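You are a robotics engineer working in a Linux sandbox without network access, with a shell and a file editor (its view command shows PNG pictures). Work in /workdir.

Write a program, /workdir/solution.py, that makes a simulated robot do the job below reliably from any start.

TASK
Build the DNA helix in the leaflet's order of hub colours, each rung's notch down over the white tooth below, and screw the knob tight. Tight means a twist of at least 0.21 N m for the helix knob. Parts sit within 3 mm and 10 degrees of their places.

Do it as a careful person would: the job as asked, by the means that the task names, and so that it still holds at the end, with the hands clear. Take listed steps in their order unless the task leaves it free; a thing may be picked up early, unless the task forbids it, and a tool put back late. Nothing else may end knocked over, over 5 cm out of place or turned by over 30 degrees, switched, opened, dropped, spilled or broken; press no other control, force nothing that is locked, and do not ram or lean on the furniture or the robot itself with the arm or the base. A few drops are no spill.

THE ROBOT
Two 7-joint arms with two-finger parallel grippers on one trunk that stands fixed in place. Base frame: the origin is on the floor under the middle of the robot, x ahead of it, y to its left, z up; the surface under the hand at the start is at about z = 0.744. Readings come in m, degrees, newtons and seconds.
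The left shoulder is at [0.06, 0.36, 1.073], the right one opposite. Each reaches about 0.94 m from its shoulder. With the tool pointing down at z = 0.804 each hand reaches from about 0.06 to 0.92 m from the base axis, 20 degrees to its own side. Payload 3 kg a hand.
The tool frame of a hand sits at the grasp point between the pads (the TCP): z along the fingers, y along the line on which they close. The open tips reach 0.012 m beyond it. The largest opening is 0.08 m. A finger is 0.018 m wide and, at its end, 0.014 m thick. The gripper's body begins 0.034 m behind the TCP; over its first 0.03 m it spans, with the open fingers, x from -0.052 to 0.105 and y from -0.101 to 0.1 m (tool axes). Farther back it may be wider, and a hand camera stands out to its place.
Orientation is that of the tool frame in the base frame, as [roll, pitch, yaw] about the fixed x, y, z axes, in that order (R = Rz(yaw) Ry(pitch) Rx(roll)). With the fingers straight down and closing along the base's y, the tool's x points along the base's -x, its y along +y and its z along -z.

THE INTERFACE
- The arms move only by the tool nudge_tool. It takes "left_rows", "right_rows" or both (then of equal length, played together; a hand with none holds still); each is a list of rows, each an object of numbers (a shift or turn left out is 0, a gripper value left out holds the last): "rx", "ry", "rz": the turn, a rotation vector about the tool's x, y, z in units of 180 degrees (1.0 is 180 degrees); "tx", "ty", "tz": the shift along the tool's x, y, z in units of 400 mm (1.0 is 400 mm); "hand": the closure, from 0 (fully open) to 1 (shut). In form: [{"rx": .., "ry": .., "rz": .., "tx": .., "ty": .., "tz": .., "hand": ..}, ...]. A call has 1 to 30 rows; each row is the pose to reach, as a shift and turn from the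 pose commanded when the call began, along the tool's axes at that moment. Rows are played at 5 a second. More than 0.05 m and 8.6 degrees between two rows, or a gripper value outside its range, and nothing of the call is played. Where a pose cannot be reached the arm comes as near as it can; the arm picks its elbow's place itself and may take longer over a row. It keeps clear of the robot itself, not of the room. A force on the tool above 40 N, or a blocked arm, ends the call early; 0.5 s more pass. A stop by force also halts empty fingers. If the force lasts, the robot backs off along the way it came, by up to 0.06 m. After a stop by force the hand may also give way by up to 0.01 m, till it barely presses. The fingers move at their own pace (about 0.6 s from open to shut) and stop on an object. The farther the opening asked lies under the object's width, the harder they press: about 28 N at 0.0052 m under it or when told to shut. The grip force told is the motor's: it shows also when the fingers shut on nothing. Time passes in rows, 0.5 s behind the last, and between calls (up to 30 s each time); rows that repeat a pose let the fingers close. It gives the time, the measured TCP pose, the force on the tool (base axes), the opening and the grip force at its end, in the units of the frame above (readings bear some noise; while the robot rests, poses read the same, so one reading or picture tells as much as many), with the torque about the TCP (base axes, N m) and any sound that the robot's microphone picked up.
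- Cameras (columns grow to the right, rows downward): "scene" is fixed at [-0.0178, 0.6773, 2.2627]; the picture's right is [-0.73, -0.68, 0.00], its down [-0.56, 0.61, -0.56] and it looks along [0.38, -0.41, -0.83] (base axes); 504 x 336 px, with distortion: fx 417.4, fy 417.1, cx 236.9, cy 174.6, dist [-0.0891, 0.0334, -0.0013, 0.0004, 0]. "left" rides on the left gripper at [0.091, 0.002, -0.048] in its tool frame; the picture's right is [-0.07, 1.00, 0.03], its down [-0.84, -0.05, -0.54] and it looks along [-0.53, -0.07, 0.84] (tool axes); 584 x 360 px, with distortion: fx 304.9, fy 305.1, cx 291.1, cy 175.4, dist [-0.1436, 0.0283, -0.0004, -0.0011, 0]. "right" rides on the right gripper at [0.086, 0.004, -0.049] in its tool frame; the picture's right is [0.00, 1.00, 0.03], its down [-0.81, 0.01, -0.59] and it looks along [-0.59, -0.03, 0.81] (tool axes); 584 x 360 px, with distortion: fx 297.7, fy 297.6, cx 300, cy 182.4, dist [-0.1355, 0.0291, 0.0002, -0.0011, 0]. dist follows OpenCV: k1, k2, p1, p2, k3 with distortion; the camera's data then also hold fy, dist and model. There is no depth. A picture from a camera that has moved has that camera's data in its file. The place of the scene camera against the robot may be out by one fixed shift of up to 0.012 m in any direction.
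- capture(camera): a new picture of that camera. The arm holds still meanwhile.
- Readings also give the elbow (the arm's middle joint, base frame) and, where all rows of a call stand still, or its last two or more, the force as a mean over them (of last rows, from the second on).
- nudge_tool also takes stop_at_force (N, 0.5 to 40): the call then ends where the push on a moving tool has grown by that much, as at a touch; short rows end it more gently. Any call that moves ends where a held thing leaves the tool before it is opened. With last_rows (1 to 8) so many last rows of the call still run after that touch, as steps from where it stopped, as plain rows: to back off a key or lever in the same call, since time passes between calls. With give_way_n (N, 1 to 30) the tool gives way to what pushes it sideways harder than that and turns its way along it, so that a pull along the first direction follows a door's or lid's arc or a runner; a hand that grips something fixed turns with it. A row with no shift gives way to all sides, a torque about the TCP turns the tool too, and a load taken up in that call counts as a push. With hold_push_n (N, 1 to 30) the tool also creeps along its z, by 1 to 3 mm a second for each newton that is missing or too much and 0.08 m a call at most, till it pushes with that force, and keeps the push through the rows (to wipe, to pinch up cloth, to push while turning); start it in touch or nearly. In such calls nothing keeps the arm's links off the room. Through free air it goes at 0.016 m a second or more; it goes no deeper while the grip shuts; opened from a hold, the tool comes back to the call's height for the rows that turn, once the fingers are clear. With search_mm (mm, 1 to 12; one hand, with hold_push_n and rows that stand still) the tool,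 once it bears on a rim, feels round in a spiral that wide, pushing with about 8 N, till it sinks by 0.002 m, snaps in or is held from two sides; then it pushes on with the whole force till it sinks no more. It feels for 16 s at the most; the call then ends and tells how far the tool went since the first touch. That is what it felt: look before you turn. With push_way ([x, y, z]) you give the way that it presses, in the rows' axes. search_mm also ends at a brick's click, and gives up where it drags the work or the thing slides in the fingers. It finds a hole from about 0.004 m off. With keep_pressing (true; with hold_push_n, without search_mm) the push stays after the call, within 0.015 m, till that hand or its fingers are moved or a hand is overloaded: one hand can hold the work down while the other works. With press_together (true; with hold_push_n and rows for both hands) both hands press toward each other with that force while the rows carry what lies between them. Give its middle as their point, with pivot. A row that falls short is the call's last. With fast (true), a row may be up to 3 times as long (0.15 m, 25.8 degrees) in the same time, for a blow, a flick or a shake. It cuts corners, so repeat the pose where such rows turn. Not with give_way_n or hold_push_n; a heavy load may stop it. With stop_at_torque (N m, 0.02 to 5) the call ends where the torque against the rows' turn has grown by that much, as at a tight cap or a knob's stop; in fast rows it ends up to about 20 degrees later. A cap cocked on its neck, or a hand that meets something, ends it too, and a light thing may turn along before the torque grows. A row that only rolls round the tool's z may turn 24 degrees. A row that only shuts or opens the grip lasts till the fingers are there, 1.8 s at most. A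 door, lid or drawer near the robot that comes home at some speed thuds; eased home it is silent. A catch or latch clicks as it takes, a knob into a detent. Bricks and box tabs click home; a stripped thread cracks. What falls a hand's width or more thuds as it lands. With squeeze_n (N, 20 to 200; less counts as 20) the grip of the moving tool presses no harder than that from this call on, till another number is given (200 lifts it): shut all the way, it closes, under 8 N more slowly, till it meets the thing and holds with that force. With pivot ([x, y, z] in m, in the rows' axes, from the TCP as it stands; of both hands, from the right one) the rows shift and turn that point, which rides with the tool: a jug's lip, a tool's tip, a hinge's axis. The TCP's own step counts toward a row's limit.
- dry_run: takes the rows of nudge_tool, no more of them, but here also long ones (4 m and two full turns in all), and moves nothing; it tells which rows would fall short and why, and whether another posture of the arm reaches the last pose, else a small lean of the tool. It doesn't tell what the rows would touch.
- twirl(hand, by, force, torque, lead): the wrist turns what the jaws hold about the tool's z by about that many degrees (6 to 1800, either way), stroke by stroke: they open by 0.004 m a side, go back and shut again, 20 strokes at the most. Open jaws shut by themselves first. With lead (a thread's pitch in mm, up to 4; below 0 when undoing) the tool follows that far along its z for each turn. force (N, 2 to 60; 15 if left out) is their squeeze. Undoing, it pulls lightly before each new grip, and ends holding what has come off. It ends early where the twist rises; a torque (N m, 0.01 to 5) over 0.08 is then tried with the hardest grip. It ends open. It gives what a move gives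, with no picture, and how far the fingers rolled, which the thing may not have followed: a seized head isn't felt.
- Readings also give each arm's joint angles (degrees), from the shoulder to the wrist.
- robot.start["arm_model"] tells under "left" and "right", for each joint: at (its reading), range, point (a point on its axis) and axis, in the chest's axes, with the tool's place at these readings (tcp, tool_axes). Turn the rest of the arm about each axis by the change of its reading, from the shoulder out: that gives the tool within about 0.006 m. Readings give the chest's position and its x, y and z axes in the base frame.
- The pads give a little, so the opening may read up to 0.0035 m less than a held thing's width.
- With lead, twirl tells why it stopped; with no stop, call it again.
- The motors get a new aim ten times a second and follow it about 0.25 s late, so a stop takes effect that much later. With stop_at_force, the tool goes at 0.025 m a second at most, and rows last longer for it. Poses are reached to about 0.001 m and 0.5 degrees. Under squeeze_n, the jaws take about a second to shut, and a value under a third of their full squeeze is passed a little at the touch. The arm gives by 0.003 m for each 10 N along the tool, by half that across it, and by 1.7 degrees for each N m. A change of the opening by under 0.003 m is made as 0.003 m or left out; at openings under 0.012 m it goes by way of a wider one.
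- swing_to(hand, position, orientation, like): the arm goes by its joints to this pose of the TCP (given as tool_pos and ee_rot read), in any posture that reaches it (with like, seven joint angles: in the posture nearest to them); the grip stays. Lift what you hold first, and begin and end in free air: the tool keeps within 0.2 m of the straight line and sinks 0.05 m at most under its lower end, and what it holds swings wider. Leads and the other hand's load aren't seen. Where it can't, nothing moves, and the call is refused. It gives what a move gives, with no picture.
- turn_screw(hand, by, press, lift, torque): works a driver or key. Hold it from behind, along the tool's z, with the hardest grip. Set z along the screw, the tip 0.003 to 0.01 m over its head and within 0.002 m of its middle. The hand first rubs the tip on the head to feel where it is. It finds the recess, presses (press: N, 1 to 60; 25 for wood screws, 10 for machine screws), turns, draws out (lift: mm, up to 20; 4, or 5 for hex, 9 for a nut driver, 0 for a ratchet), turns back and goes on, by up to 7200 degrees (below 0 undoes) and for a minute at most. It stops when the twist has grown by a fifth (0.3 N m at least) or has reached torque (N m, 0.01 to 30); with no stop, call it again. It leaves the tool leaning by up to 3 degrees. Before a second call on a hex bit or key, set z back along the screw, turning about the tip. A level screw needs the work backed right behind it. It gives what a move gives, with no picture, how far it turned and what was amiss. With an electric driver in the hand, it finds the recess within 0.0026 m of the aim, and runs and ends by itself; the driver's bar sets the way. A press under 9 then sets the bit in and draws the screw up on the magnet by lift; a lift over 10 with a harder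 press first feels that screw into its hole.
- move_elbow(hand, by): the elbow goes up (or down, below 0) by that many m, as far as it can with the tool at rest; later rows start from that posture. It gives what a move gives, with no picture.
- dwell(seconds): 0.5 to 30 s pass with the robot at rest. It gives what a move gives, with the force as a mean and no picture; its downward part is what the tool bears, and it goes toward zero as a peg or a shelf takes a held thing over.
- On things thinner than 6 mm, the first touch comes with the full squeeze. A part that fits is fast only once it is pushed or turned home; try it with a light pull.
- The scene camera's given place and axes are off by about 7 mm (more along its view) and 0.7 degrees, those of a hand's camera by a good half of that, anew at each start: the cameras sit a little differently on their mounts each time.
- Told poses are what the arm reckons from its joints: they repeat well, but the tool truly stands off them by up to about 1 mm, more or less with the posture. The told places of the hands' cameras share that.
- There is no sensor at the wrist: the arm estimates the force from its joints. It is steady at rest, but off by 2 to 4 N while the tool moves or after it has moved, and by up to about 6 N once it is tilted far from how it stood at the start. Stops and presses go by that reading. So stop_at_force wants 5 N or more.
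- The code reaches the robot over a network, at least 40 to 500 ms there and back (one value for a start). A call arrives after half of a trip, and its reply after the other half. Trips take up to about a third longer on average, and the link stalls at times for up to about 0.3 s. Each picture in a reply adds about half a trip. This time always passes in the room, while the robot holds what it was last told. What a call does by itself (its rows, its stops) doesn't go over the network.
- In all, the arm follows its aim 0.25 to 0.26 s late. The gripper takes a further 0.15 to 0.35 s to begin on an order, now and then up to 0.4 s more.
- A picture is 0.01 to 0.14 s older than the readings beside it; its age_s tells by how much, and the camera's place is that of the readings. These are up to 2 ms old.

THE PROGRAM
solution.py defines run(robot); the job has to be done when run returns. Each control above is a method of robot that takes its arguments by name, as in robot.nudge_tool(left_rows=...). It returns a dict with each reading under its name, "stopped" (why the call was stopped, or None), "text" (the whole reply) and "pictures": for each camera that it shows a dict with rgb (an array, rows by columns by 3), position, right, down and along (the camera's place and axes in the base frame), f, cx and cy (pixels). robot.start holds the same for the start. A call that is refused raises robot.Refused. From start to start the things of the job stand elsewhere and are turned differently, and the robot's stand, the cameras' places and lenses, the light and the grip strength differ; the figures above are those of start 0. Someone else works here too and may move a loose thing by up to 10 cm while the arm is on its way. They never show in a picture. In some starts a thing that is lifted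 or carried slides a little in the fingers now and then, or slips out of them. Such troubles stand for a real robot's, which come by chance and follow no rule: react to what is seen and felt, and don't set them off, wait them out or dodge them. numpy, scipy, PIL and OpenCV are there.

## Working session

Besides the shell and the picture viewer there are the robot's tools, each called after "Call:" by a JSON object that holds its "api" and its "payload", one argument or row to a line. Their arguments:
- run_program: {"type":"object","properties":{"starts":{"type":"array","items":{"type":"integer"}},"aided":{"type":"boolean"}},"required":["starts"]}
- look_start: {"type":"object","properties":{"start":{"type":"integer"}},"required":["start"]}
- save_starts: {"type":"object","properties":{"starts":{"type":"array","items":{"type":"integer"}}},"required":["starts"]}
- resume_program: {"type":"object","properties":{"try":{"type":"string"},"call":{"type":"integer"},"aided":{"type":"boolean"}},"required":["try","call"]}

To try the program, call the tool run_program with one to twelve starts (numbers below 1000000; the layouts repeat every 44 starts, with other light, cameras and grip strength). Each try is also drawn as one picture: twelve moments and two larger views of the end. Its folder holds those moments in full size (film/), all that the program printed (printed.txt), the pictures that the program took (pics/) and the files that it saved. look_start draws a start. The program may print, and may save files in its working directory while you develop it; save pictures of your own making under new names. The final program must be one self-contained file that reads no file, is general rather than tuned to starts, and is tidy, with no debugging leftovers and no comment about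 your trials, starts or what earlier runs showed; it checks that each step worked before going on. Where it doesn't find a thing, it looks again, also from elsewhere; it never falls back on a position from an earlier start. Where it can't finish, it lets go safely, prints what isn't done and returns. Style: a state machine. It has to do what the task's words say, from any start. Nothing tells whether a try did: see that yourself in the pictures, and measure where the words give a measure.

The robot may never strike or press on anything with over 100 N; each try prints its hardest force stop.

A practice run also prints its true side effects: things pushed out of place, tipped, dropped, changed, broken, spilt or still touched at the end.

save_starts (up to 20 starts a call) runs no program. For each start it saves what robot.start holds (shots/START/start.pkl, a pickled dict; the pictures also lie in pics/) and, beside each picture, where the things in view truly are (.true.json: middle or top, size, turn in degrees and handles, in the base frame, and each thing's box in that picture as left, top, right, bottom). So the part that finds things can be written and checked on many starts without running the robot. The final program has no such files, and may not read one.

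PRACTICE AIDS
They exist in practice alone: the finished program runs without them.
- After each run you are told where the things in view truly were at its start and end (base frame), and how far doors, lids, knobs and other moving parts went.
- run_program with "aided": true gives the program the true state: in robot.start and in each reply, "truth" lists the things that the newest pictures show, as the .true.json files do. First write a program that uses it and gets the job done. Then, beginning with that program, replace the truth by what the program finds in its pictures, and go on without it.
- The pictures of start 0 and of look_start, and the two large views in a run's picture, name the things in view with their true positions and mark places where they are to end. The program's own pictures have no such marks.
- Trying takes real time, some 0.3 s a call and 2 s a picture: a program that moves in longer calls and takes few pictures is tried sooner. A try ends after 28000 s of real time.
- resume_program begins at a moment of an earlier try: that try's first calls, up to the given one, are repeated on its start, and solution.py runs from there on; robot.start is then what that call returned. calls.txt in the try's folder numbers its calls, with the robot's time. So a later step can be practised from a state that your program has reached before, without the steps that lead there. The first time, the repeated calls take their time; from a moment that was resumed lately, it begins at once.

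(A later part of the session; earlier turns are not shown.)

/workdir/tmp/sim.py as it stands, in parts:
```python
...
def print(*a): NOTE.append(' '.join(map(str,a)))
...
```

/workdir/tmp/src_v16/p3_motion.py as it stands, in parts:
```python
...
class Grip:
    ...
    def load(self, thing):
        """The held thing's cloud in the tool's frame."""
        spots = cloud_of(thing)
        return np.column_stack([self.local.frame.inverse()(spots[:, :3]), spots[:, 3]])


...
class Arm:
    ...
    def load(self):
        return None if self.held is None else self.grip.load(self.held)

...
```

View /workdir/tmp/w.png

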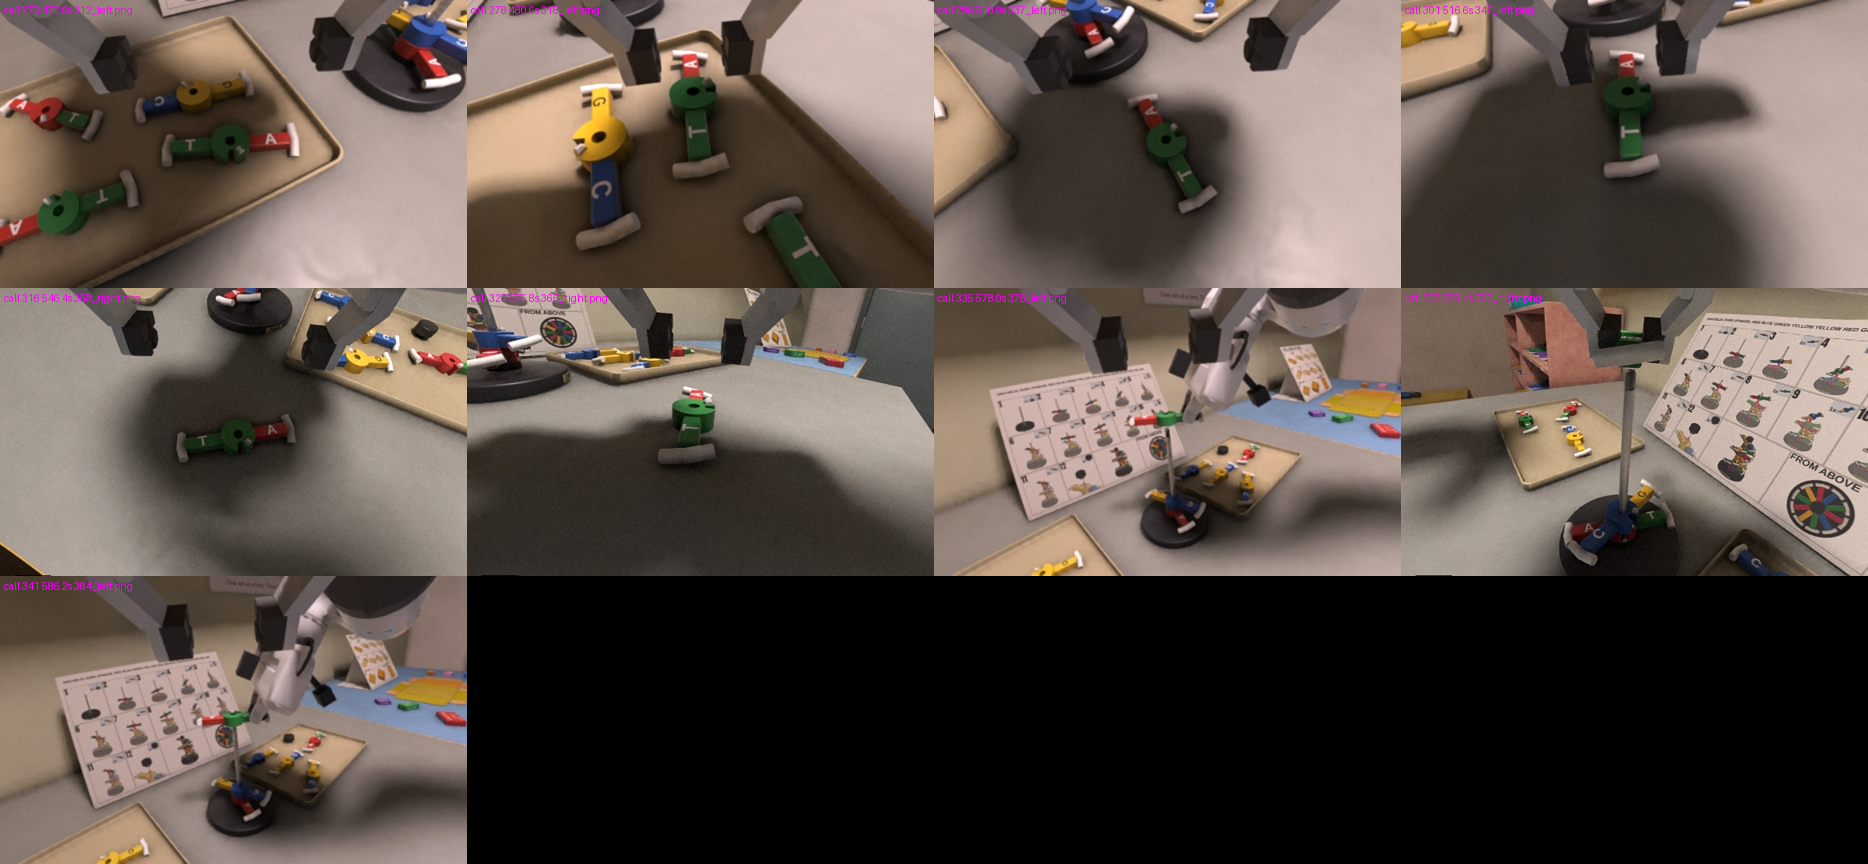

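View /workdir/tmp/w2.png

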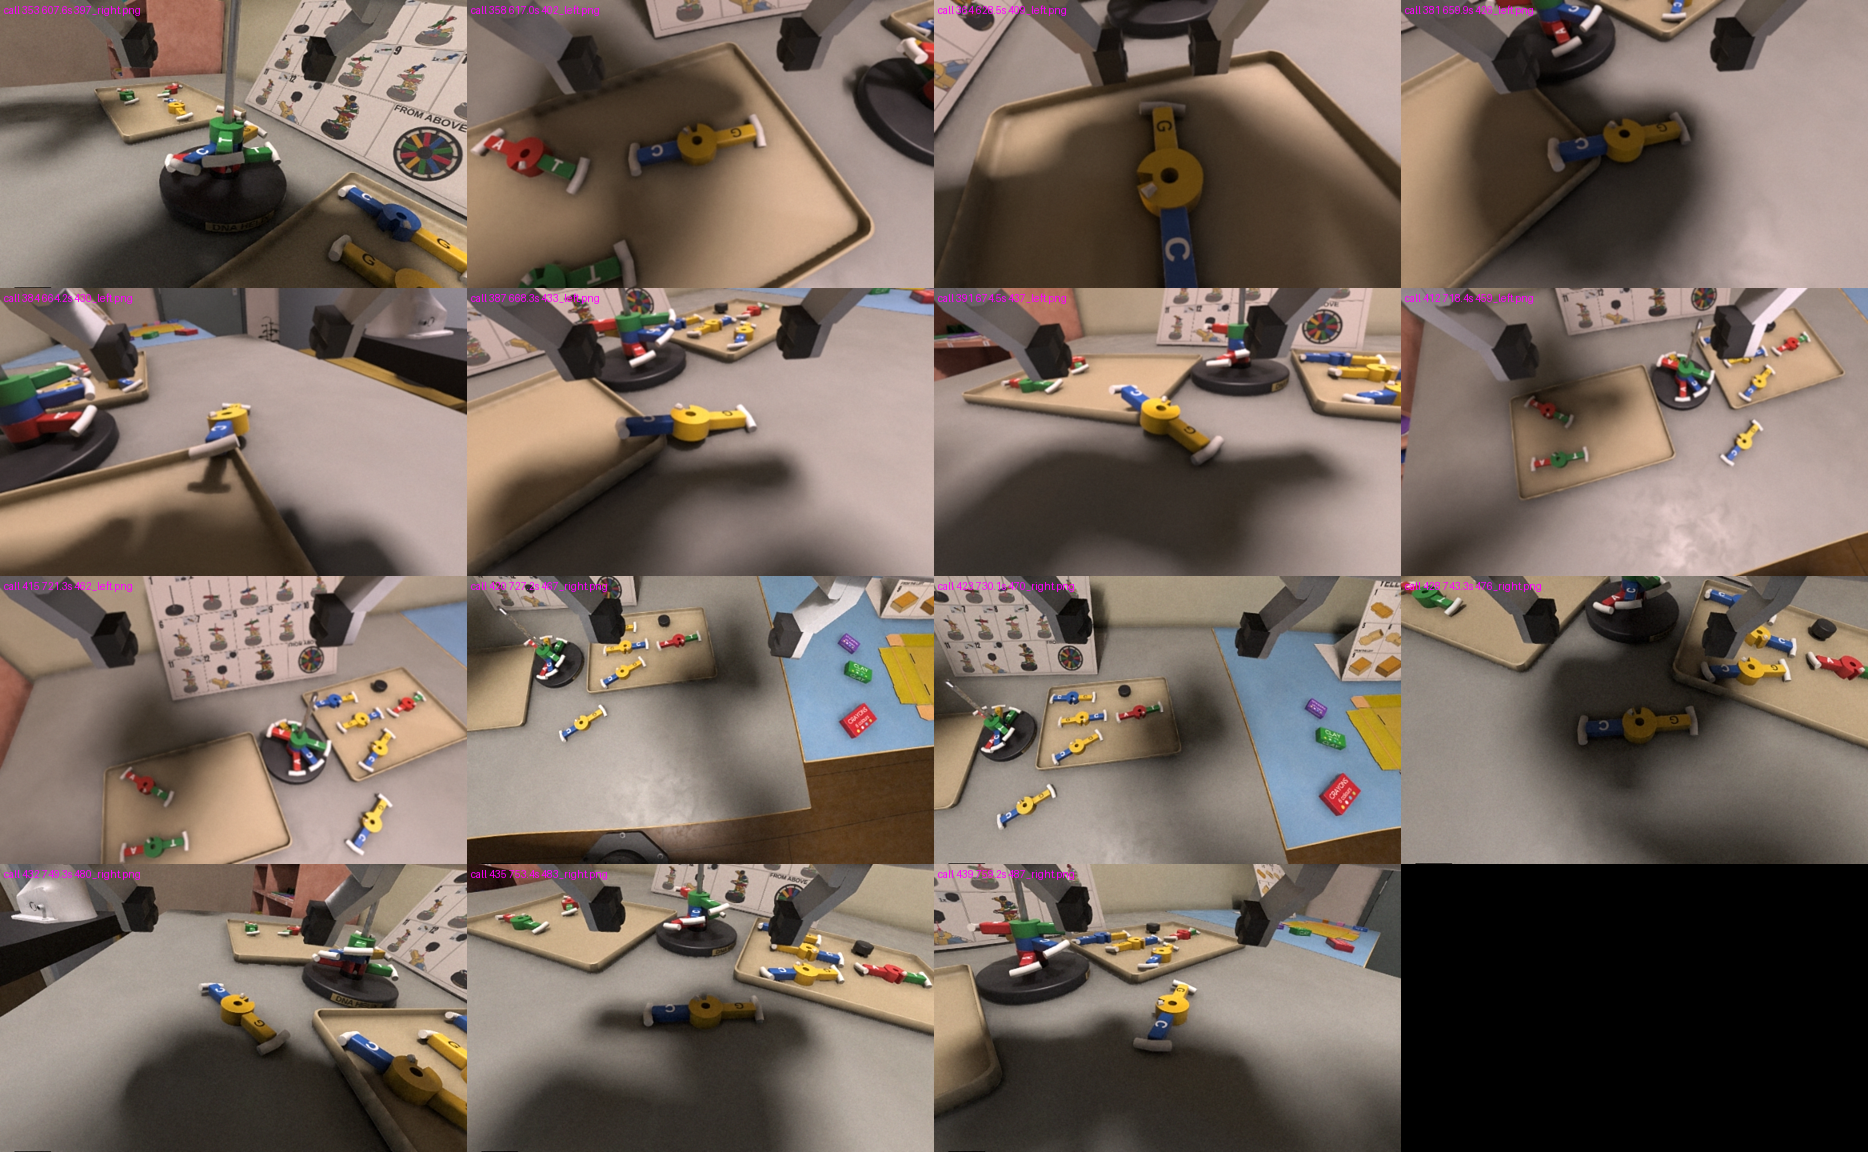

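View /workdir/tmp/c8055.png

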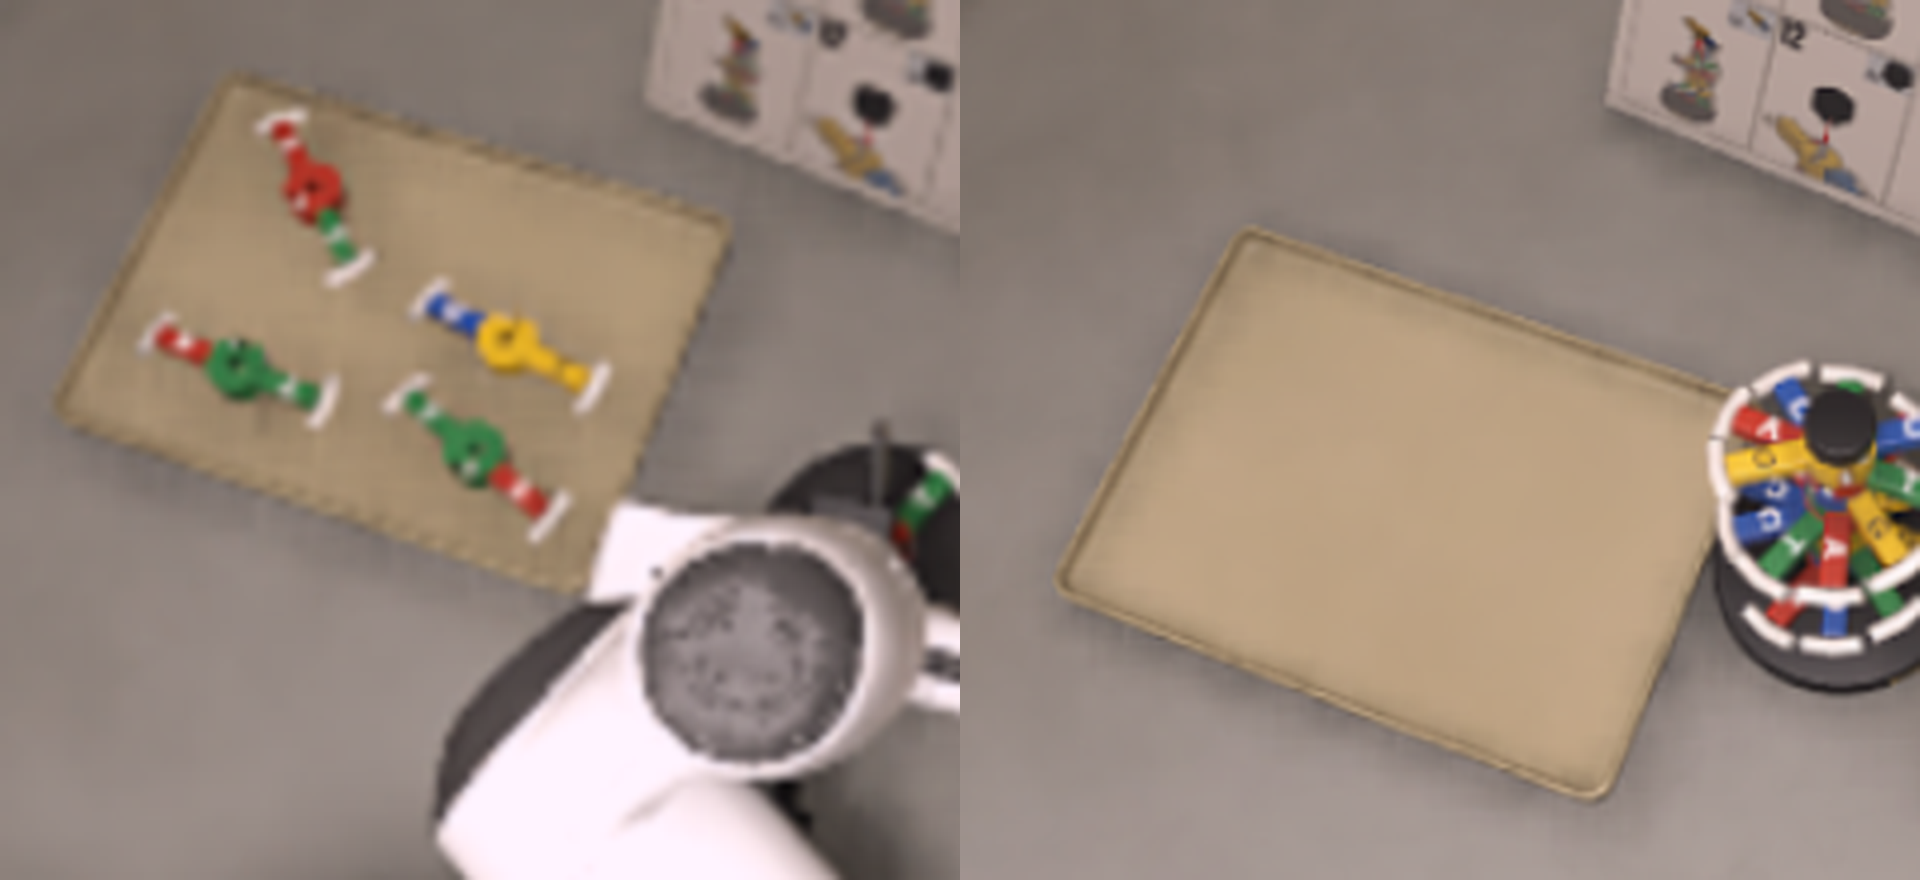

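```bash
cd /workdir; sed -n 355,384p runs/061_start8055/calls.txt | cut -c1-200; python3 - <<'E'
import json,numpy as np,cv2
d='runs/061_start8055/pics/'
def bp(name,x,y,z):
    j=json.load(open(d+name+'.json'))
    u=583-x*584/467; v=359-y*360/288
    K=np.array([[j['f'],0,j['cx']],[0,j['fy'],j['cy']],[0,0,1]])
    n=cv2.undistortPoints(np.array([[[u,v]]],float),K,np.array(j['dist'],float))[0,0]
    r=n[0]*np.array(j['right'])+n[1]*np.array(j['down'])+np.array(j['along'])
    p=np.array(j['position']); return (p+r*(z-p[2])/r[2]).round(3)
for z in (0.75,0.76,0.77):
    print('z',z)
    print(' 472 s near corner',bp('312_left',341,153,z),' green hub',bp('312_left',229,137,z),'yellow',bp('312_left',194,93,z))
    print(' 480 s near corner',bp('318_left',708-467,32,z),' green hub',bp('318_left',694-467,93,z),'yellow',bp('318_left',598-467,135,z))
    print(' 617 s near corner',bp('402_left',871-467,228,z),' far corner',bp('402_left',738-467,44,z),' hub',bp('402_left',696-467,143,z))
    print(' 628 s near corner',bp('409_left',1277-934,53,z),' far corner',bp('409_left',995-934,108,z),' hub',bp('409_left',1169-934,175,z))
    print(' 660 s near corner',bp('426_left',1606-1401,160,z))
    print(' 718 s near corner',bp('459_left',1675-1401,455-288,z),' far corner',bp('459_left',1643-1401,366-288,z))
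E
```

```text
355 614.9 s nudge_tool
356 615.8 s nudge_tool
357 616.7 s nudge_tool
358 617.0 s capture
359 621.4 s nudge_tool
360 623.0 s nudge_tool
361 623.9 s nudge_tool
362 627.3 s nudge_tool
363 628.2 s nudge_tool
364 628.5 s capture
365 630.0 s nudge_tool
366 632.8 s nudge_tool
367 634.1 s nudge_tool
368 635.1 s nudge_tool
369 637.4 s nudge_tool
370 641.5 s nudge_tool
371 643.5 s nudge_tool
372 645.8 s nudge_tool
373 647.6 s nudge_tool
374 649.0 s nudge_tool
375 649.9 s nudge_tool
376 651.9 s nudge_tool
377 656.0 s nudge_tool
378 657.7 s nudge_tool
379 658.7 s nudge_tool
380 659.6 s nudge_tool
381 659.9 s capture
382 663.0 s nudge_tool
383 664.0 s nudge_tool
384 664.2 s capture
z 0.75
 472 s near corner [0.663 0.175 0.75 ]  green hub [0.703 0.265 0.75 ] yellow [0.763 0.288 0.75 ]
 480 s near corner [0.655 0.163 0.75 ]  green hub [0.691 0.25  0.75 ] yellow [0.761 0.27  0.75 ]
 617 s near corner [0.658 0.175 0.75 ]  far corner [0.878 0.214 0.75 ]  hub [0.757 0.288 0.75 ]
 628 s near corner [0.652 0.165 0.75 ]  far corner [0.887 0.209 0.75 ]  hub [0.755 0.277 0.75 ]
 660 s near corner [0.582 0.093 0.75 ]
 718 s near corner [0.588 0.094 0.75 ]  far corner [0.802 0.134 0.75 ]
z 0.76
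 472 s near corner [0.659 0.181 0.76 ]  green hub [0.697 0.266 0.76 ] yellow [0.754 0.287 0.76 ]
 480 s near corner [0.661 0.182 0.76 ]  green hub [0.693 0.261 0.76 ] yellow [0.757 0.28  0.76 ]
 617 s near corner [0.658 0.182 0.76 ]  far corner [0.866 0.218 0.76 ]  hub [0.752 0.288 0.76 ]
 628 s near corner [0.662 0.181 0.76 ]  far corner [0.875 0.22  0.76 ]  hub [0.755 0.283 0.76 ]
 660 s near corner [0.577 0.094 0.76 ]
 718 s near corner [0.586 0.096 0.76 ]  far corner [0.795 0.135 0.76 ]
z 0.77
 472 s near corner [0.656 0.187 0.77 ]  green hub [0.691 0.267 0.77 ] yellow [0.744 0.287 0.77 ]
 480 s near corner [0.666 0.201 0.77 ]  green hub [0.695 0.273 0.77 ] yellow [0.753 0.289 0.77 ]
 617 s near corner [0.658 0.189 0.77 ]  far corner [0.853 0.223 0.77 ]  hub [0.746 0.289 0.77 ]
 628 s near corner [0.671 0.197 0.77 ]  far corner [0.863 0.232 0.77 ]  hub [0.755 0.289 0.77 ]
 660 s near corner [0.572 0.096 0.77 ]
 718 s near corner [0.584 0.098 0.77 ]  far corner [0.788 0.136 0.77 ]
```

```bash
cd /workdir; nproc; grep -n "def \|^class " solution.py | sed -n '/class Arm/,$p' | head -170; grep -n "ABOVE\b" solution.py | head -40; grep -n "Grip(" solution.py
```

```text
2
1167:class Arm:
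1170:    def __init__(self, robot, readings, side):
1184:    def reading(self, name):
1187:    def call(self, control, **arguments):
1196:    def tool(self):
1199:    def resume(self):
1203:    def miss(self, pose):
1207:    def wrist(self, pose):
1213:    def twist(self, pose):
1217:    def limb(self, pose):
1226:    def bend(self, pose):
1233:    def spare_reach(self, pose):
1240:    def reaches(self, pose, spare, bend=EASY_BEND):
1243:    def withdrawn(self, pose):
1249:    def unwound(self, pose):
1254:    def forearm(self, pose):
1260:    def bulk(self, pose):
1264:    def apart(self, pose, other, other_pose=None):
1271:    def play(self, poses, closure=None, **options):
1289:    def move(self, *goals, step=0.04, within=0.004):
1308:    def raise_elbow(self):
1318:    def wound_up(self):
1321:    def plain_posture(self, pose):
1325:    def swing(self, goal, posture):
1333:    def feel_to(self, goal, step=0.003, force=8.0):
1345:    def spread(self, opening):
1352:    def holds(self):
1355:    def held_frame(self):
1358:    def load(self):
1361:    def hang(self, pose):
1367:    def facing(self, target, distance, yaw, tilt):
1373:    def fingers(self, margin):
1376:    def snap(self):
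1382:    def develop(self, shot, screens=()):
1386:    def view(self, screens=()):
1396:class Crew:
1399:    def __init__(self, robot):
1405:    def other(self, arm):
1408:    def nearest_first(self, p):
1411:    def forward(self):
1415:    def bare_spots(self):
1424:        def merit(spot):
1433:    def route(self, arm, goal, leeway=0.04):
1450:        def passable(pose):
1476:    def follow_route(self, arm, goal, within):
1490:    def travel(self, arm, goal, within=0.004):
1501:    def parking(self, arm):
1504:    def park(self, arm):
1510:    def untangle(self, arm):
1519:    def vantages(self, arm, target, stances):
1532:    def look(self, arm, target, distances, turn=0.0, tilts=(0.0, 12.0, 25.0)):
1545:    def open_hand(self, arm):
1549:    def can_grip(self, arm, grip, thing, obstacles, margin=MARGINS[0]):
1562:    def missed_before(self, place):
1566:    def still_there(self, arm, thing):
1577:    def pick_up(self, arm, grip, thing):
1603:    def check_hold(self, arm):
1607:    def let_go(self, arm, opening):
1612:    def can_lay(self, arm, grip, thing, obstacles):
1617:    def put_down(self, arm, target):
1627:    def layings(self, arm, grip, thing, obstacles, spots=None):
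1635:    def slide_clear(self, thing):
1640:        def at(shift):
1643:        def merit(shift):
1664:    def rise(self, arm):
1679:    def empty_hands(self):
1713:class State(Enum):
1733:class Job(Crew):
1736:    def __init__(self, robot):
1745:    def run(self, state=State.SURVEY):
1760:    def survey(self):
1781:    def go_on(self):
1791:    def take_stock(self, shots):
1820:    def rungs_in(self, views, support):
1826:    def add_fallen_rungs(self, views):
1838:    def knobs_in(self, views):
1849:    def vain_looks(self, place):
1853:    def calibrate(self):
1877:    def feel_table(self, arm):
1890:    def read(self):
1917:    def measure_stand(self):
1940:    def check_stand(self, view, rod_shows=True):
1951:    def views_of(self, target):
1963:    def close_views(self, place, turns, tilts):
1973:    def look_down(self, place):
1989:    def look_round(self, place):
1992:    def look_at_rung(self, sought):
2012:    def look_at_knob(self, sought):
2025:    def place_of(self, level):
2030:    def hover(self, arm, grip, goal):
2035:    def can_lead(self, arm, grip, goal, margin):
2043:    def placing_cost(self, arm, grip, goal):
2051:    def placings(self, goal):
2059:    def watch_posts(self, placer, grip, goal):
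2066:        def cost(stance):
2082:    def plan_fetch(self, thing, placings, room):
2088:        def ways(arm, grip, margin=MARGINS[0]):
2106:    def plan_righting(self, thing):
2119:    def can_wait(self, thing, placings):
2126:    def fetch(self):
2155:    def spare_over(self, foot):
2161:    def draw_near(self):
2188:    def sight_rod(self, view):
2195:    def sight_held(self, view):
2207:    def levelled(self, pose, held):
2219:    def align(self):
2243:    def feel_in(self, start, depth, spacing, tries):
2257:    def thread(self):
2283:    def check_rung(self):
2308:    def not_on_rod(self, goal):
2317:    def clear_tip(self):
2332:    def reseat(self):
2361:    def take_knob(self, turn):
2378:    def run_down(self):
2394:    def tighten(self):
2400:        def stroke(**options):
2423:    def sight_knob(self, arm):
2441:    def check_knob(self):
2462:    def recover(self):
2469:    def give_up(self):
2485:def run(robot):
1392:ABOVE, CARRY = 0.05, 0.075
1558:                        for rise in (0.0, 0.012, 0.025, ABOVE, CARRY))
1583:        self.travel(arm, pose.shifted(UP * ABOVE), within=0.001)
1610:        arm.move(arm.aim.shifted(UP * ABOVE), step=0.012)
1655:                self.travel(arm, pose.shifted(UP * ABOVE))
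1661:                arm.move(arm.aim.shifted(UP * ABOVE), step=0.012)
2158:        top = foot + SCREWING_GRIP.local.p + UP * (ROD_TOP + ABOVE)
2171:        pose = next((pose for pose in poses if arm.reaches(pose.shifted(UP * ABOVE), 0.01)), None)
2176:        self.travel(arm, pose.shifted(UP * ABOVE), within=0.001)
2323:        over = pose.shifted(UP * (HUB_HEIGHT + ABOVE))
2371:        self.travel(arm, pose.shifted(UP * ABOVE), within=0.001)
2390:        arm.move(arm.aim.shifted(UP * ABOVE), pose.shifted(UP * ABOVE))
1090:THREADING_GRIPS = [Grip(pinch(-0.0312 * heading(yaw), yaw, THREADING_TILT), 0.026, 0.0114)
1092:SCREWING_GRIP = Grip(pinch(np.zeros(3), 0.0, 0.0, 0.0065), 0.05, 0.031)
1104:            grips.append(Grip(pinch(np.zeros(3), 0.0, tilt, tips), opening, 0.031, cost))
1111:            grips.append(Grip(pinch(spot, yaw, tilt), opening, 0.0114, cost + lean))
1112:        grips += [Grip(pinch(np.zeros(3), yaw + side * skew, tilt), 0.042, 0.031, 2.0 + lean)
1118:            grips.append(Grip(pinch(spot, yaw + 90.0, tilt), opening, 0.008,
1129:        yield Grip(Pose(frame.inverse()(spot), 0.0, tilt + thing.lean), 0.045, 0.031)
1140:            yield Grip(local, 0.024, 0.008)
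1149:    return [Grip(pinch(heading(yaw) * 0.00017 * tilt + (x, 0.0, 0.0), yaw, tilt, top), 0.0, 0.0)
```

```bash
cd /workdir; for d in runs/061_start*; do echo $d $(stat -c %y $d/solution.py | cut -c12-19) $(stat -c %y $d/pics/000_scene.png | cut -c12-19) $(stat -c %y $d/printed.txt | cut -c12-19) $(ls $d/pics/*.png | wc -l) $(wc -l < $d/calls.txt); done; for d in runs/05[6-9]_start* runs/060*; do echo $d $(stat -c %y $d/solution.py | cut -c12-19) $(stat -c %y $d/printed.txt | cut -c12-19) $(ls $d/pics/*.png | wc -l) $(wc -l < $d/calls.txt); done
```

```text
runs/061_start8055 15:54:42 00:00:00 16:39:54 186 1178
runs/061_start8124 15:54:01 00:00:00 16:29:58 134 835
runs/061_start8140 15:54:45 00:00:00 16:48:45 199 1288
runs/061_start8186 15:54:21 00:00:00 16:39:46 149 970
runs/061_start8232 15:54:01 00:00:00 16:44:23 207 1264
runs/061_start8280 15:54:02 00:00:00 17:25:15 577 2833
runs/061_start8326 15:54:40 00:00:00 16:34:30 144 884
runs/061_start8373 15:54:22 00:00:00 16:37:48 175 1119
runs/061_start8420 15:54:01 00:00:00 16:42:51 175 1136
runs/061_start8469 15:54:24 00:00:00 16:36:02 171 1071
runs/061_start8517 15:54:21 00:00:00 16:37:35 186 1139
runs/061_start8562 15:54:48 00:00:00 16:44:57 187 1241
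runs/056_start7860 15:36:30 15:41:55 1 277
runs/057_start7860 15:43:58 15:44:26 3 232
runs/058_start7860 15:45:37 15:49:55 2 226
runs/059_start7860 15:52:08 15:52:18 0 226
runs/060_start7860 15:52:52 15:53:18 1 229ls: cannot access 'runs/059_start7860/pics/*.png': No such file or directory
```

```bash
cd /workdir; sed -n 1060,1165p solution.py; sed -n 1268,1308p solution.py; sed -n 1333,1366p solution.py; sed -n 1388,1510p solution.py
```

```text
# ---------------------------------------------------------------------------- grips
@dataclass(frozen=True, eq=False)
class Grip:
    """A way to hold a thing: the TCP's pose in the thing's frame, how wide the fingers come
    down, what the opening reads once they hold, and how much it is disliked."""
    local: Pose
    opening: float
    width: float
    cost: float = 0.0

    def on(self, thing):
        """The hand's pose. Its fingers always close along a level line."""
        tilt = self.local.tilt + heading(self.local.yaw) @ (-thing.lean, thing.roll, 0.0)
        return Pose(thing.frame(self.local.p), thing.yaw + self.local.yaw, tilt)

    def load(self, thing):
        """The held thing's cloud in the tool's frame."""
        spots = cloud_of(thing)
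        return np.column_stack([self.local.frame.inverse()(spots[:, :3]), spots[:, 3]])


def pinch(spot, yaw, tilt, tips=0.0013):
    """The pose that has the fingers' lowest corners this high and their ends around the spot."""
    sine, cosine = np.sin(np.radians(tilt)), np.cos(np.radians(tilt))
    height = tips + 0.012 * cosine + 0.009 * abs(sine)
    return Pose(spot - heading(yaw) * 0.0095 * sine + UP * height, yaw, tilt)


# The rod passes the hand only if it holds a bar and leans well away from the hub.
THREADING_TILT = 27.0
THREADING_GRIPS = [Grip(pinch(-0.0312 * heading(yaw), yaw, THREADING_TILT), 0.026, 0.0114)
                   for yaw in (0.0, 180.0)]
SCREWING_GRIP = Grip(pinch(np.zeros(3), 0.0, 0.0, 0.0065), 0.05, 0.031)
TILTS = (0.0, 8.0, 14.0, 20.0, 27.0, -15.0, -27.0)
RIGHTING_TILTS = (-25.0, 20.0, -35.0, 10.0, -15.0, 0.0, 27.0, -45.0, -53.0, 36.0, -62.0)


@lru_cache
def carrying_grips(is_rung):
    """Grips that will do to bring a thing to a better place, the best liked first."""
    grips = []
    if not is_rung:
        for tilt, tips, opening in product((*TILTS, 35.0, -38.0), (0.0055, 0.0142), (0.05, 0.041)):
            cost = abs(tilt) / 30 + (opening < 0.05) / 2 + (tips > 0.01) * (1 + abs(tilt) / 10)
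            grips.append(Grip(pinch(np.zeros(3), 0.0, tilt, tips), opening, 0.031, cost))
        return sorted(grips, key=lambda grip: grip.cost)
    for side, yaw, tilt in product((-1, 1), (0.0, 180.0), TILTS):
        lean = abs(tilt) / 60
        for opening, aside, cost in ((0.028, 0, 0.0), (0.021, 0, 0.3), (0.018, 0, 0.7),
                                     (0.018, 0.001, 0.9), (0.018, -0.001, 0.9)):
            spot = np.array([side * 0.0312, aside, 0.0])
            grips.append(Grip(pinch(spot, yaw, tilt), opening, 0.0114, cost + lean))
        grips += [Grip(pinch(np.zeros(3), yaw + side * skew, tilt), 0.042, 0.031, 2.0 + lean)
                  for skew in (12.0, 28.0)]
        # A cap rises towards its anticlockwise end. Leaning fingers slip off the other one.
        ends = (1, -1) if abs(tilt) < 10.0 else (1,)
        for end, (opening, cost) in product(ends, ((0.024, 1.0), (0.018, 1.4))):
            spot = side * np.array([CAP_ORBIT - 0.0005, end * 0.018, 0.0])
            grips.append(Grip(pinch(spot, yaw + 90.0, tilt), opening, 0.008,
                              cost + lean + (end < 0) * (1.2 + 6 * lean)))
    return sorted(grips, key=lambda grip: grip.cost)


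def righting_grips(thing, tilt):
    """Yields grips, with the hand at this tilt, that close along the axis about which the thing
    has fallen over: on the two sides of the knob's head, or on an upper end of a rung's cap."""
    frame = thing.frame
    if not thing.colour:
        spot = thing.p + UP * (0.0165 if thing.lean == 180 else 0.021)
        yield Grip(Pose(frame.inverse()(spot), 0.0, tilt + thing.lean), 0.045, 0.031)
        return
    ends = sorted(product((-1, 1), repeat=2), key=lambda end: -np.prod(end) * frame.R[2, 2])
    for (side, end), way in product(ends, (-1, 1)):
        along = Pose(thing.p, thing.yaw + 90.0 * way, tilt).frame.R[:, 2]
        _, outward, across = along @ frame.R
        if outward * end < 0.1:
            tips = frame((side * (CAP_ORBIT - 0.001), end * (0.0075 + 0.009 * abs(across)),
                          HUB_HEIGHT / 2 + side * end * 0.003 + 0.006 * across))
            tips[2] = max(tips[2], thing.p[2] + 0.0013 + 0.009 * np.hypot(*along[:2]))
            local = Pose(frame.inverse()(tips - along * 0.012), 90.0 * way, tilt - thing.roll * way)
            yield Grip(local, 0.024, 0.008)


def touches(thing):
    """Ways to set the shut fingers on the thing's top, the most upright first."""
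    spots = [(0.0, KNOB_HEIGHT)]
    if thing.colour:
        spots = [(0.0, HUB_HEIGHT), (0.0312, BAR_HIGH), (-0.0312, BAR_HIGH)]
    tilts = (0.0, 15.0, 27.0, 35.0, -35.0, 42.0, -50.0)
    return [Grip(pinch(heading(yaw) * 0.00017 * tilt + (x, 0.0, 0.0), yaw, tilt, top), 0.0, 0.0)
            for (x, top), tilt, yaw in product(spots, tilts, np.arange(0.0, 360.0, 15.0))]


# ---------------------------------------------------------------------------- the arms
OPEN = 0.08
UPPER_ARM, LOWER_ARM, FULL_STRETCH = 0.327, 0.393, 0.717
STRAIGHT_ELBOW, REFOLD = 27.0, (0.0, -25.0, 0.0, 50.0, 0.0, -20.0, 0.0)
EASY_BEND, LEAST_BEND, MOST_TWIST = 8.0, -20.0, 138.0
HAND_BALLS = np.array([(0, -0.06, -0.07, 0.055), (0, 0, -0.07, 0.06), (0, 0.06, -0.07, 0.055),
                       (0, -0.035, -0.01, 0.035), (0, 0.035, -0.01, 0.035),
                       (0.085, 0, -0.055, 0.035), (0, 0, -0.14, 0.06), (0, 0, -0.22, 0.07)])
# How far from the wrist towards the elbow, how far towards the other arm, and the radius.
FOREARM_BALLS = np.array([(0.0, 0.0, 0.075), (0.0, 0.08, 0.075), (0.06, 0.085, 0.065),
                          (0.12, 0.07, 0.065), (0.18, 0.03, 0.075), (0.25, 0.0, 0.08),
                          (0.32, 0.0, 0.08), (0.39, 0.0, 0.08)])

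        return np.min(spans - mine[..., 3] - theirs[:, 3])

    # ---- moving
    def play(self, poses, closure=None, **options):
        """Plays poses as rows, and tells why the robot stopped, if it did."""
        for first in range(0, len(poses), 30):
            rows = []
            for pose in poses[first:first + 30]:
                step = self.aim.frame.inverse() @ pose.frame
                turn = Rotation.from_matrix(step.R).as_rotvec() / np.pi
                rows.append(dict(zip(("tx", "ty", "tz", "rx", "ry", "rz"),
                                     map(float, (*step.p / 0.4, *turn)))))
                if closure is not None:
                    rows[-1]["hand"] = closure
            stopped = self.call("nudge_tool", **{f"{self.side}_rows": rows}, **options)
            self.aim = poses[first + len(rows) - 1]
            if stopped:
                self.resume()
                return stopped
        return None

    def move(self, *goals, step=0.04, within=0.004):
        """Goes through free air by way of these poses, and makes sure that it arrives."""
        for _ in range(3):
            poses = [self.aim]
            for goal in goals:
                poses += poses[-1].towards(goal, step, 7.5)
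            stopped = self.play(poses[1:] + poses[-1:])
            if stopped:
                raise Trouble(f"the {self.side} arm was stopped: {stopped}")
            if self.miss(goals[-1]) > within:
                self.play([self.aim] * 2)
            if self.miss(goals[-1]) <= within:
                return
            self.raise_elbow()
            self.resume()
            goals = goals[-1:]
        if self.miss(goals[-1]) > within + 0.002:
            raise Stuck(f"the {self.side} arm does not get to {goals[-1].p.round(3)}")

    def raise_elbow(self):
    def feel_to(self, goal, step=0.003, force=8.0):
        """Creeps to the goal. False if something is in the way. The force reading wanders, so
        a stop counts only if the hand gets no farther when it tries again."""
        for _ in range(6):
            before = self.aim.p
            if not self.play(self.aim.towards(goal, step, 1.5) + [goal], stop_at_force=force):
                return True
            if np.linalg.norm(self.aim.p - before) < 0.002:
                break
            step = min(step, 0.001)
        return False

    def spread(self, opening):
        """Sets the fingers to this opening; 0 grips. Returns what the opening then reads."""
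        self.opening = opening
        self.play([self.aim], closure=1.0 - opening / OPEN)
        self.play([self.aim], closure=1.0 - opening / OPEN)
        return float(self.reading("opening"))

    def holds(self):
        return self.held is not None and abs(self.reading("opening") - self.grip.width) < 0.0035

    def held_frame(self):
        return self.tool() @ self.grip.local.frame.inverse()

    def load(self):
        return None if self.held is None else self.grip.load(self.held)

    def hang(self, pose):
        """How far the load reaches down under the TCP in this pose."""
        load = self.load()
        return 0.0 if load is None else np.max(load[:, 3] - load[:, :3] @ pose.frame.R[2])

    # ---- seeing


# ---------------------------------------------------------------------------- moving about
# At the carrying height, a rung that swings down in the fingers still clears a tray's rim.
ABOVE, CARRY = 0.05, 0.075
MARGINS = (0.0013, 0.0003, -0.001)


class Crew:
    """The two arms in the room: routes, viewpoints, picking up and putting down."""

    def __init__(self, robot):
        readings = dict(robot.start)
        self.arms = [Arm(robot, readings, side) for side in ("left", "right")]
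        self.room = Room()
        self.missed_at, self.lost_at = [], None

    def other(self, arm):
        return self.arms[arm is self.arms[0]]

    def nearest_first(self, p):
        return sorted(self.arms, key=lambda arm: gap(arm.shoulder, p))

    def forward(self):
        """The bearing from the table's front edge to its back."""
        return bearing(self.room.leaflet().R[:, 0])

    def bare_spots(self):
        """Places on the table in front of the leaflet, the best first: roomy, near the stand,
        within both arms' easy reach, and well off the table's edge."""
        stand, sheet = self.room.stand.p, self.room.leaflet()
        spots = sheet(level_grid(np.array([-0.45, 0.0, -HEADER_HEIGHT]), 0.16, 0.28, 0.04))
        spots = [spot for spot in map(self.room.ground, spots.reshape(-1, 3))
                 if spot[2] == self.room.table]
        obstacles = self.room.obstacles()

        def merit(spot):
            room = obstacles.distance(np.array([spot, spot + UP * 0.01])).min()
            nearest, farthest = sorted(gap(spot, arm.shoulder) for arm in self.arms)
            edgewards = max(-sheet.inverse()(spot)[0] - 0.53, 0.0)
            return (4 * min(room, 0.1) - gap(spot, stand) - 6 * edgewards
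                    - 3 * max(farthest - 0.68, 0.0) - max(0.5 - nearest, 0.0))

        return sorted(spots, key=merit, reverse=True)

    def route(self, arm, goal, leeway=0.04):
        """The cheapest free way to the goal by way of a few raised poses, with this leeway to
        the other arm; None if there is none. With a load, height costs more. The wrist may pass
        straight only on an upright stretch, and from an end that has no room to spare the way
        has to lead outwards."""
        obstacles, start, load = self.room.obstacles(), arm.aim, arm.load()
        ends = min(obstacles.clearance(arm, pose, arm.opening, load) for pose in (start, goal))
        wanted = min(0.015, ends - 0.001)
        apart = min(leeway, arm.apart(start, self.other(arm)) - 0.002)
        spare = min(0.0, arm.spare_reach(start)) - 0.004
        front = self.room.stand.p - heading(self.forward()) * 0.22 if self.room.stand else goal.p
        vias = [start, goal, Pose(front, (start.yaw + goal.yaw) / 2, (start.tilt + goal.tilt) / 2)]
        for end in (start, goal):
            vias += [end.shifted(unit(arm.shoulder - end.p) * 0.12), replace(end, tilt=0.0)]
        nodes = [goal] + [via.at_height(self.room.table + height) for via in vias
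                          for height in (CARRY + arm.hang(via), 0.14, 0.25, 0.33)]

        def passable(pose):
            aside = min(gap(pose.p, start.p), gap(pose.p, goal.p))
            needed = max(wanted, min(wanted + 0.2 * aside, 0.002))
            return (arm.reaches(pose, spare, -np.inf if aside < 1e-6 else EASY_BEND - 2.0)
                    and arm.apart(pose, self.other(arm)) >= apart
                    and obstacles.clearance(arm, pose, arm.opening, load) >= needed)

        queue, done, serial = [(0.0, 0, 0.0, [start])], set(), count(1)
        while queue:
            _, _, cost, path = heappop(queue)
            here = path[-1]
            if here in done:
                continue
            if len(path) > 1 and not all(map(passable, path[-2].towards(here, 0.015, 7))):
                continue
            if here is goal:
                return path[1:]
            done.add(here)
            for node in nodes:
                height = (here.p[2] + node.p[2]) / 2 - self.room.table
                toll = 1 + 10 * height * arm.holds()
                more = cost + 0.02 + np.linalg.norm(node.p - here.p) * toll
                heappush(queue, (more + np.linalg.norm(goal.p - node.p), next(serial), more,
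                                 path + [node]))
        return None

    def follow_route(self, arm, goal, within):
        """If the other arm is in the way it is parked, or else passed more closely."""
        other = self.other(arm)
        path = self.route(arm, goal)
        if path is None and other.held is None and other.miss(self.parking(other)) > 0.02:
            back = self.route(other, self.parking(other))
            if back:
                other.move(*back, within=0.01)
                path = self.route(arm, goal)
        path = path or self.route(arm, goal, 0.025) or self.route(arm, goal, 0.01)
        if path is None:
            raise Trouble(f"no free way for the {arm.side} hand")
        arm.move(*path, step=0.04 if arm.held is None else 0.025, within=within)

    def travel(self, arm, goal, within=0.004):
        other = self.other(arm)
        if other.held is None and arm.held is None and arm.apart(goal, other) < 0.08:
            self.park(other)
        try:
            self.follow_route(arm, goal, within)
        except Stuck:
            self.untangle(arm)
            self.follow_route(arm, goal, within)
        arm.raise_elbow()

    def parking(self, arm):
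        return Pose(np.array([0.38, 0.45 * arm.sign, self.room.table + 0.33]), 0.0)

    def park(self, arm):
        if arm.miss(self.parking(arm)) > 0.02:
            self.travel(arm, self.parking(arm), within=0.01)
        if arm.wound_up():
            self.untangle(arm)

    def untangle(self, arm):
```

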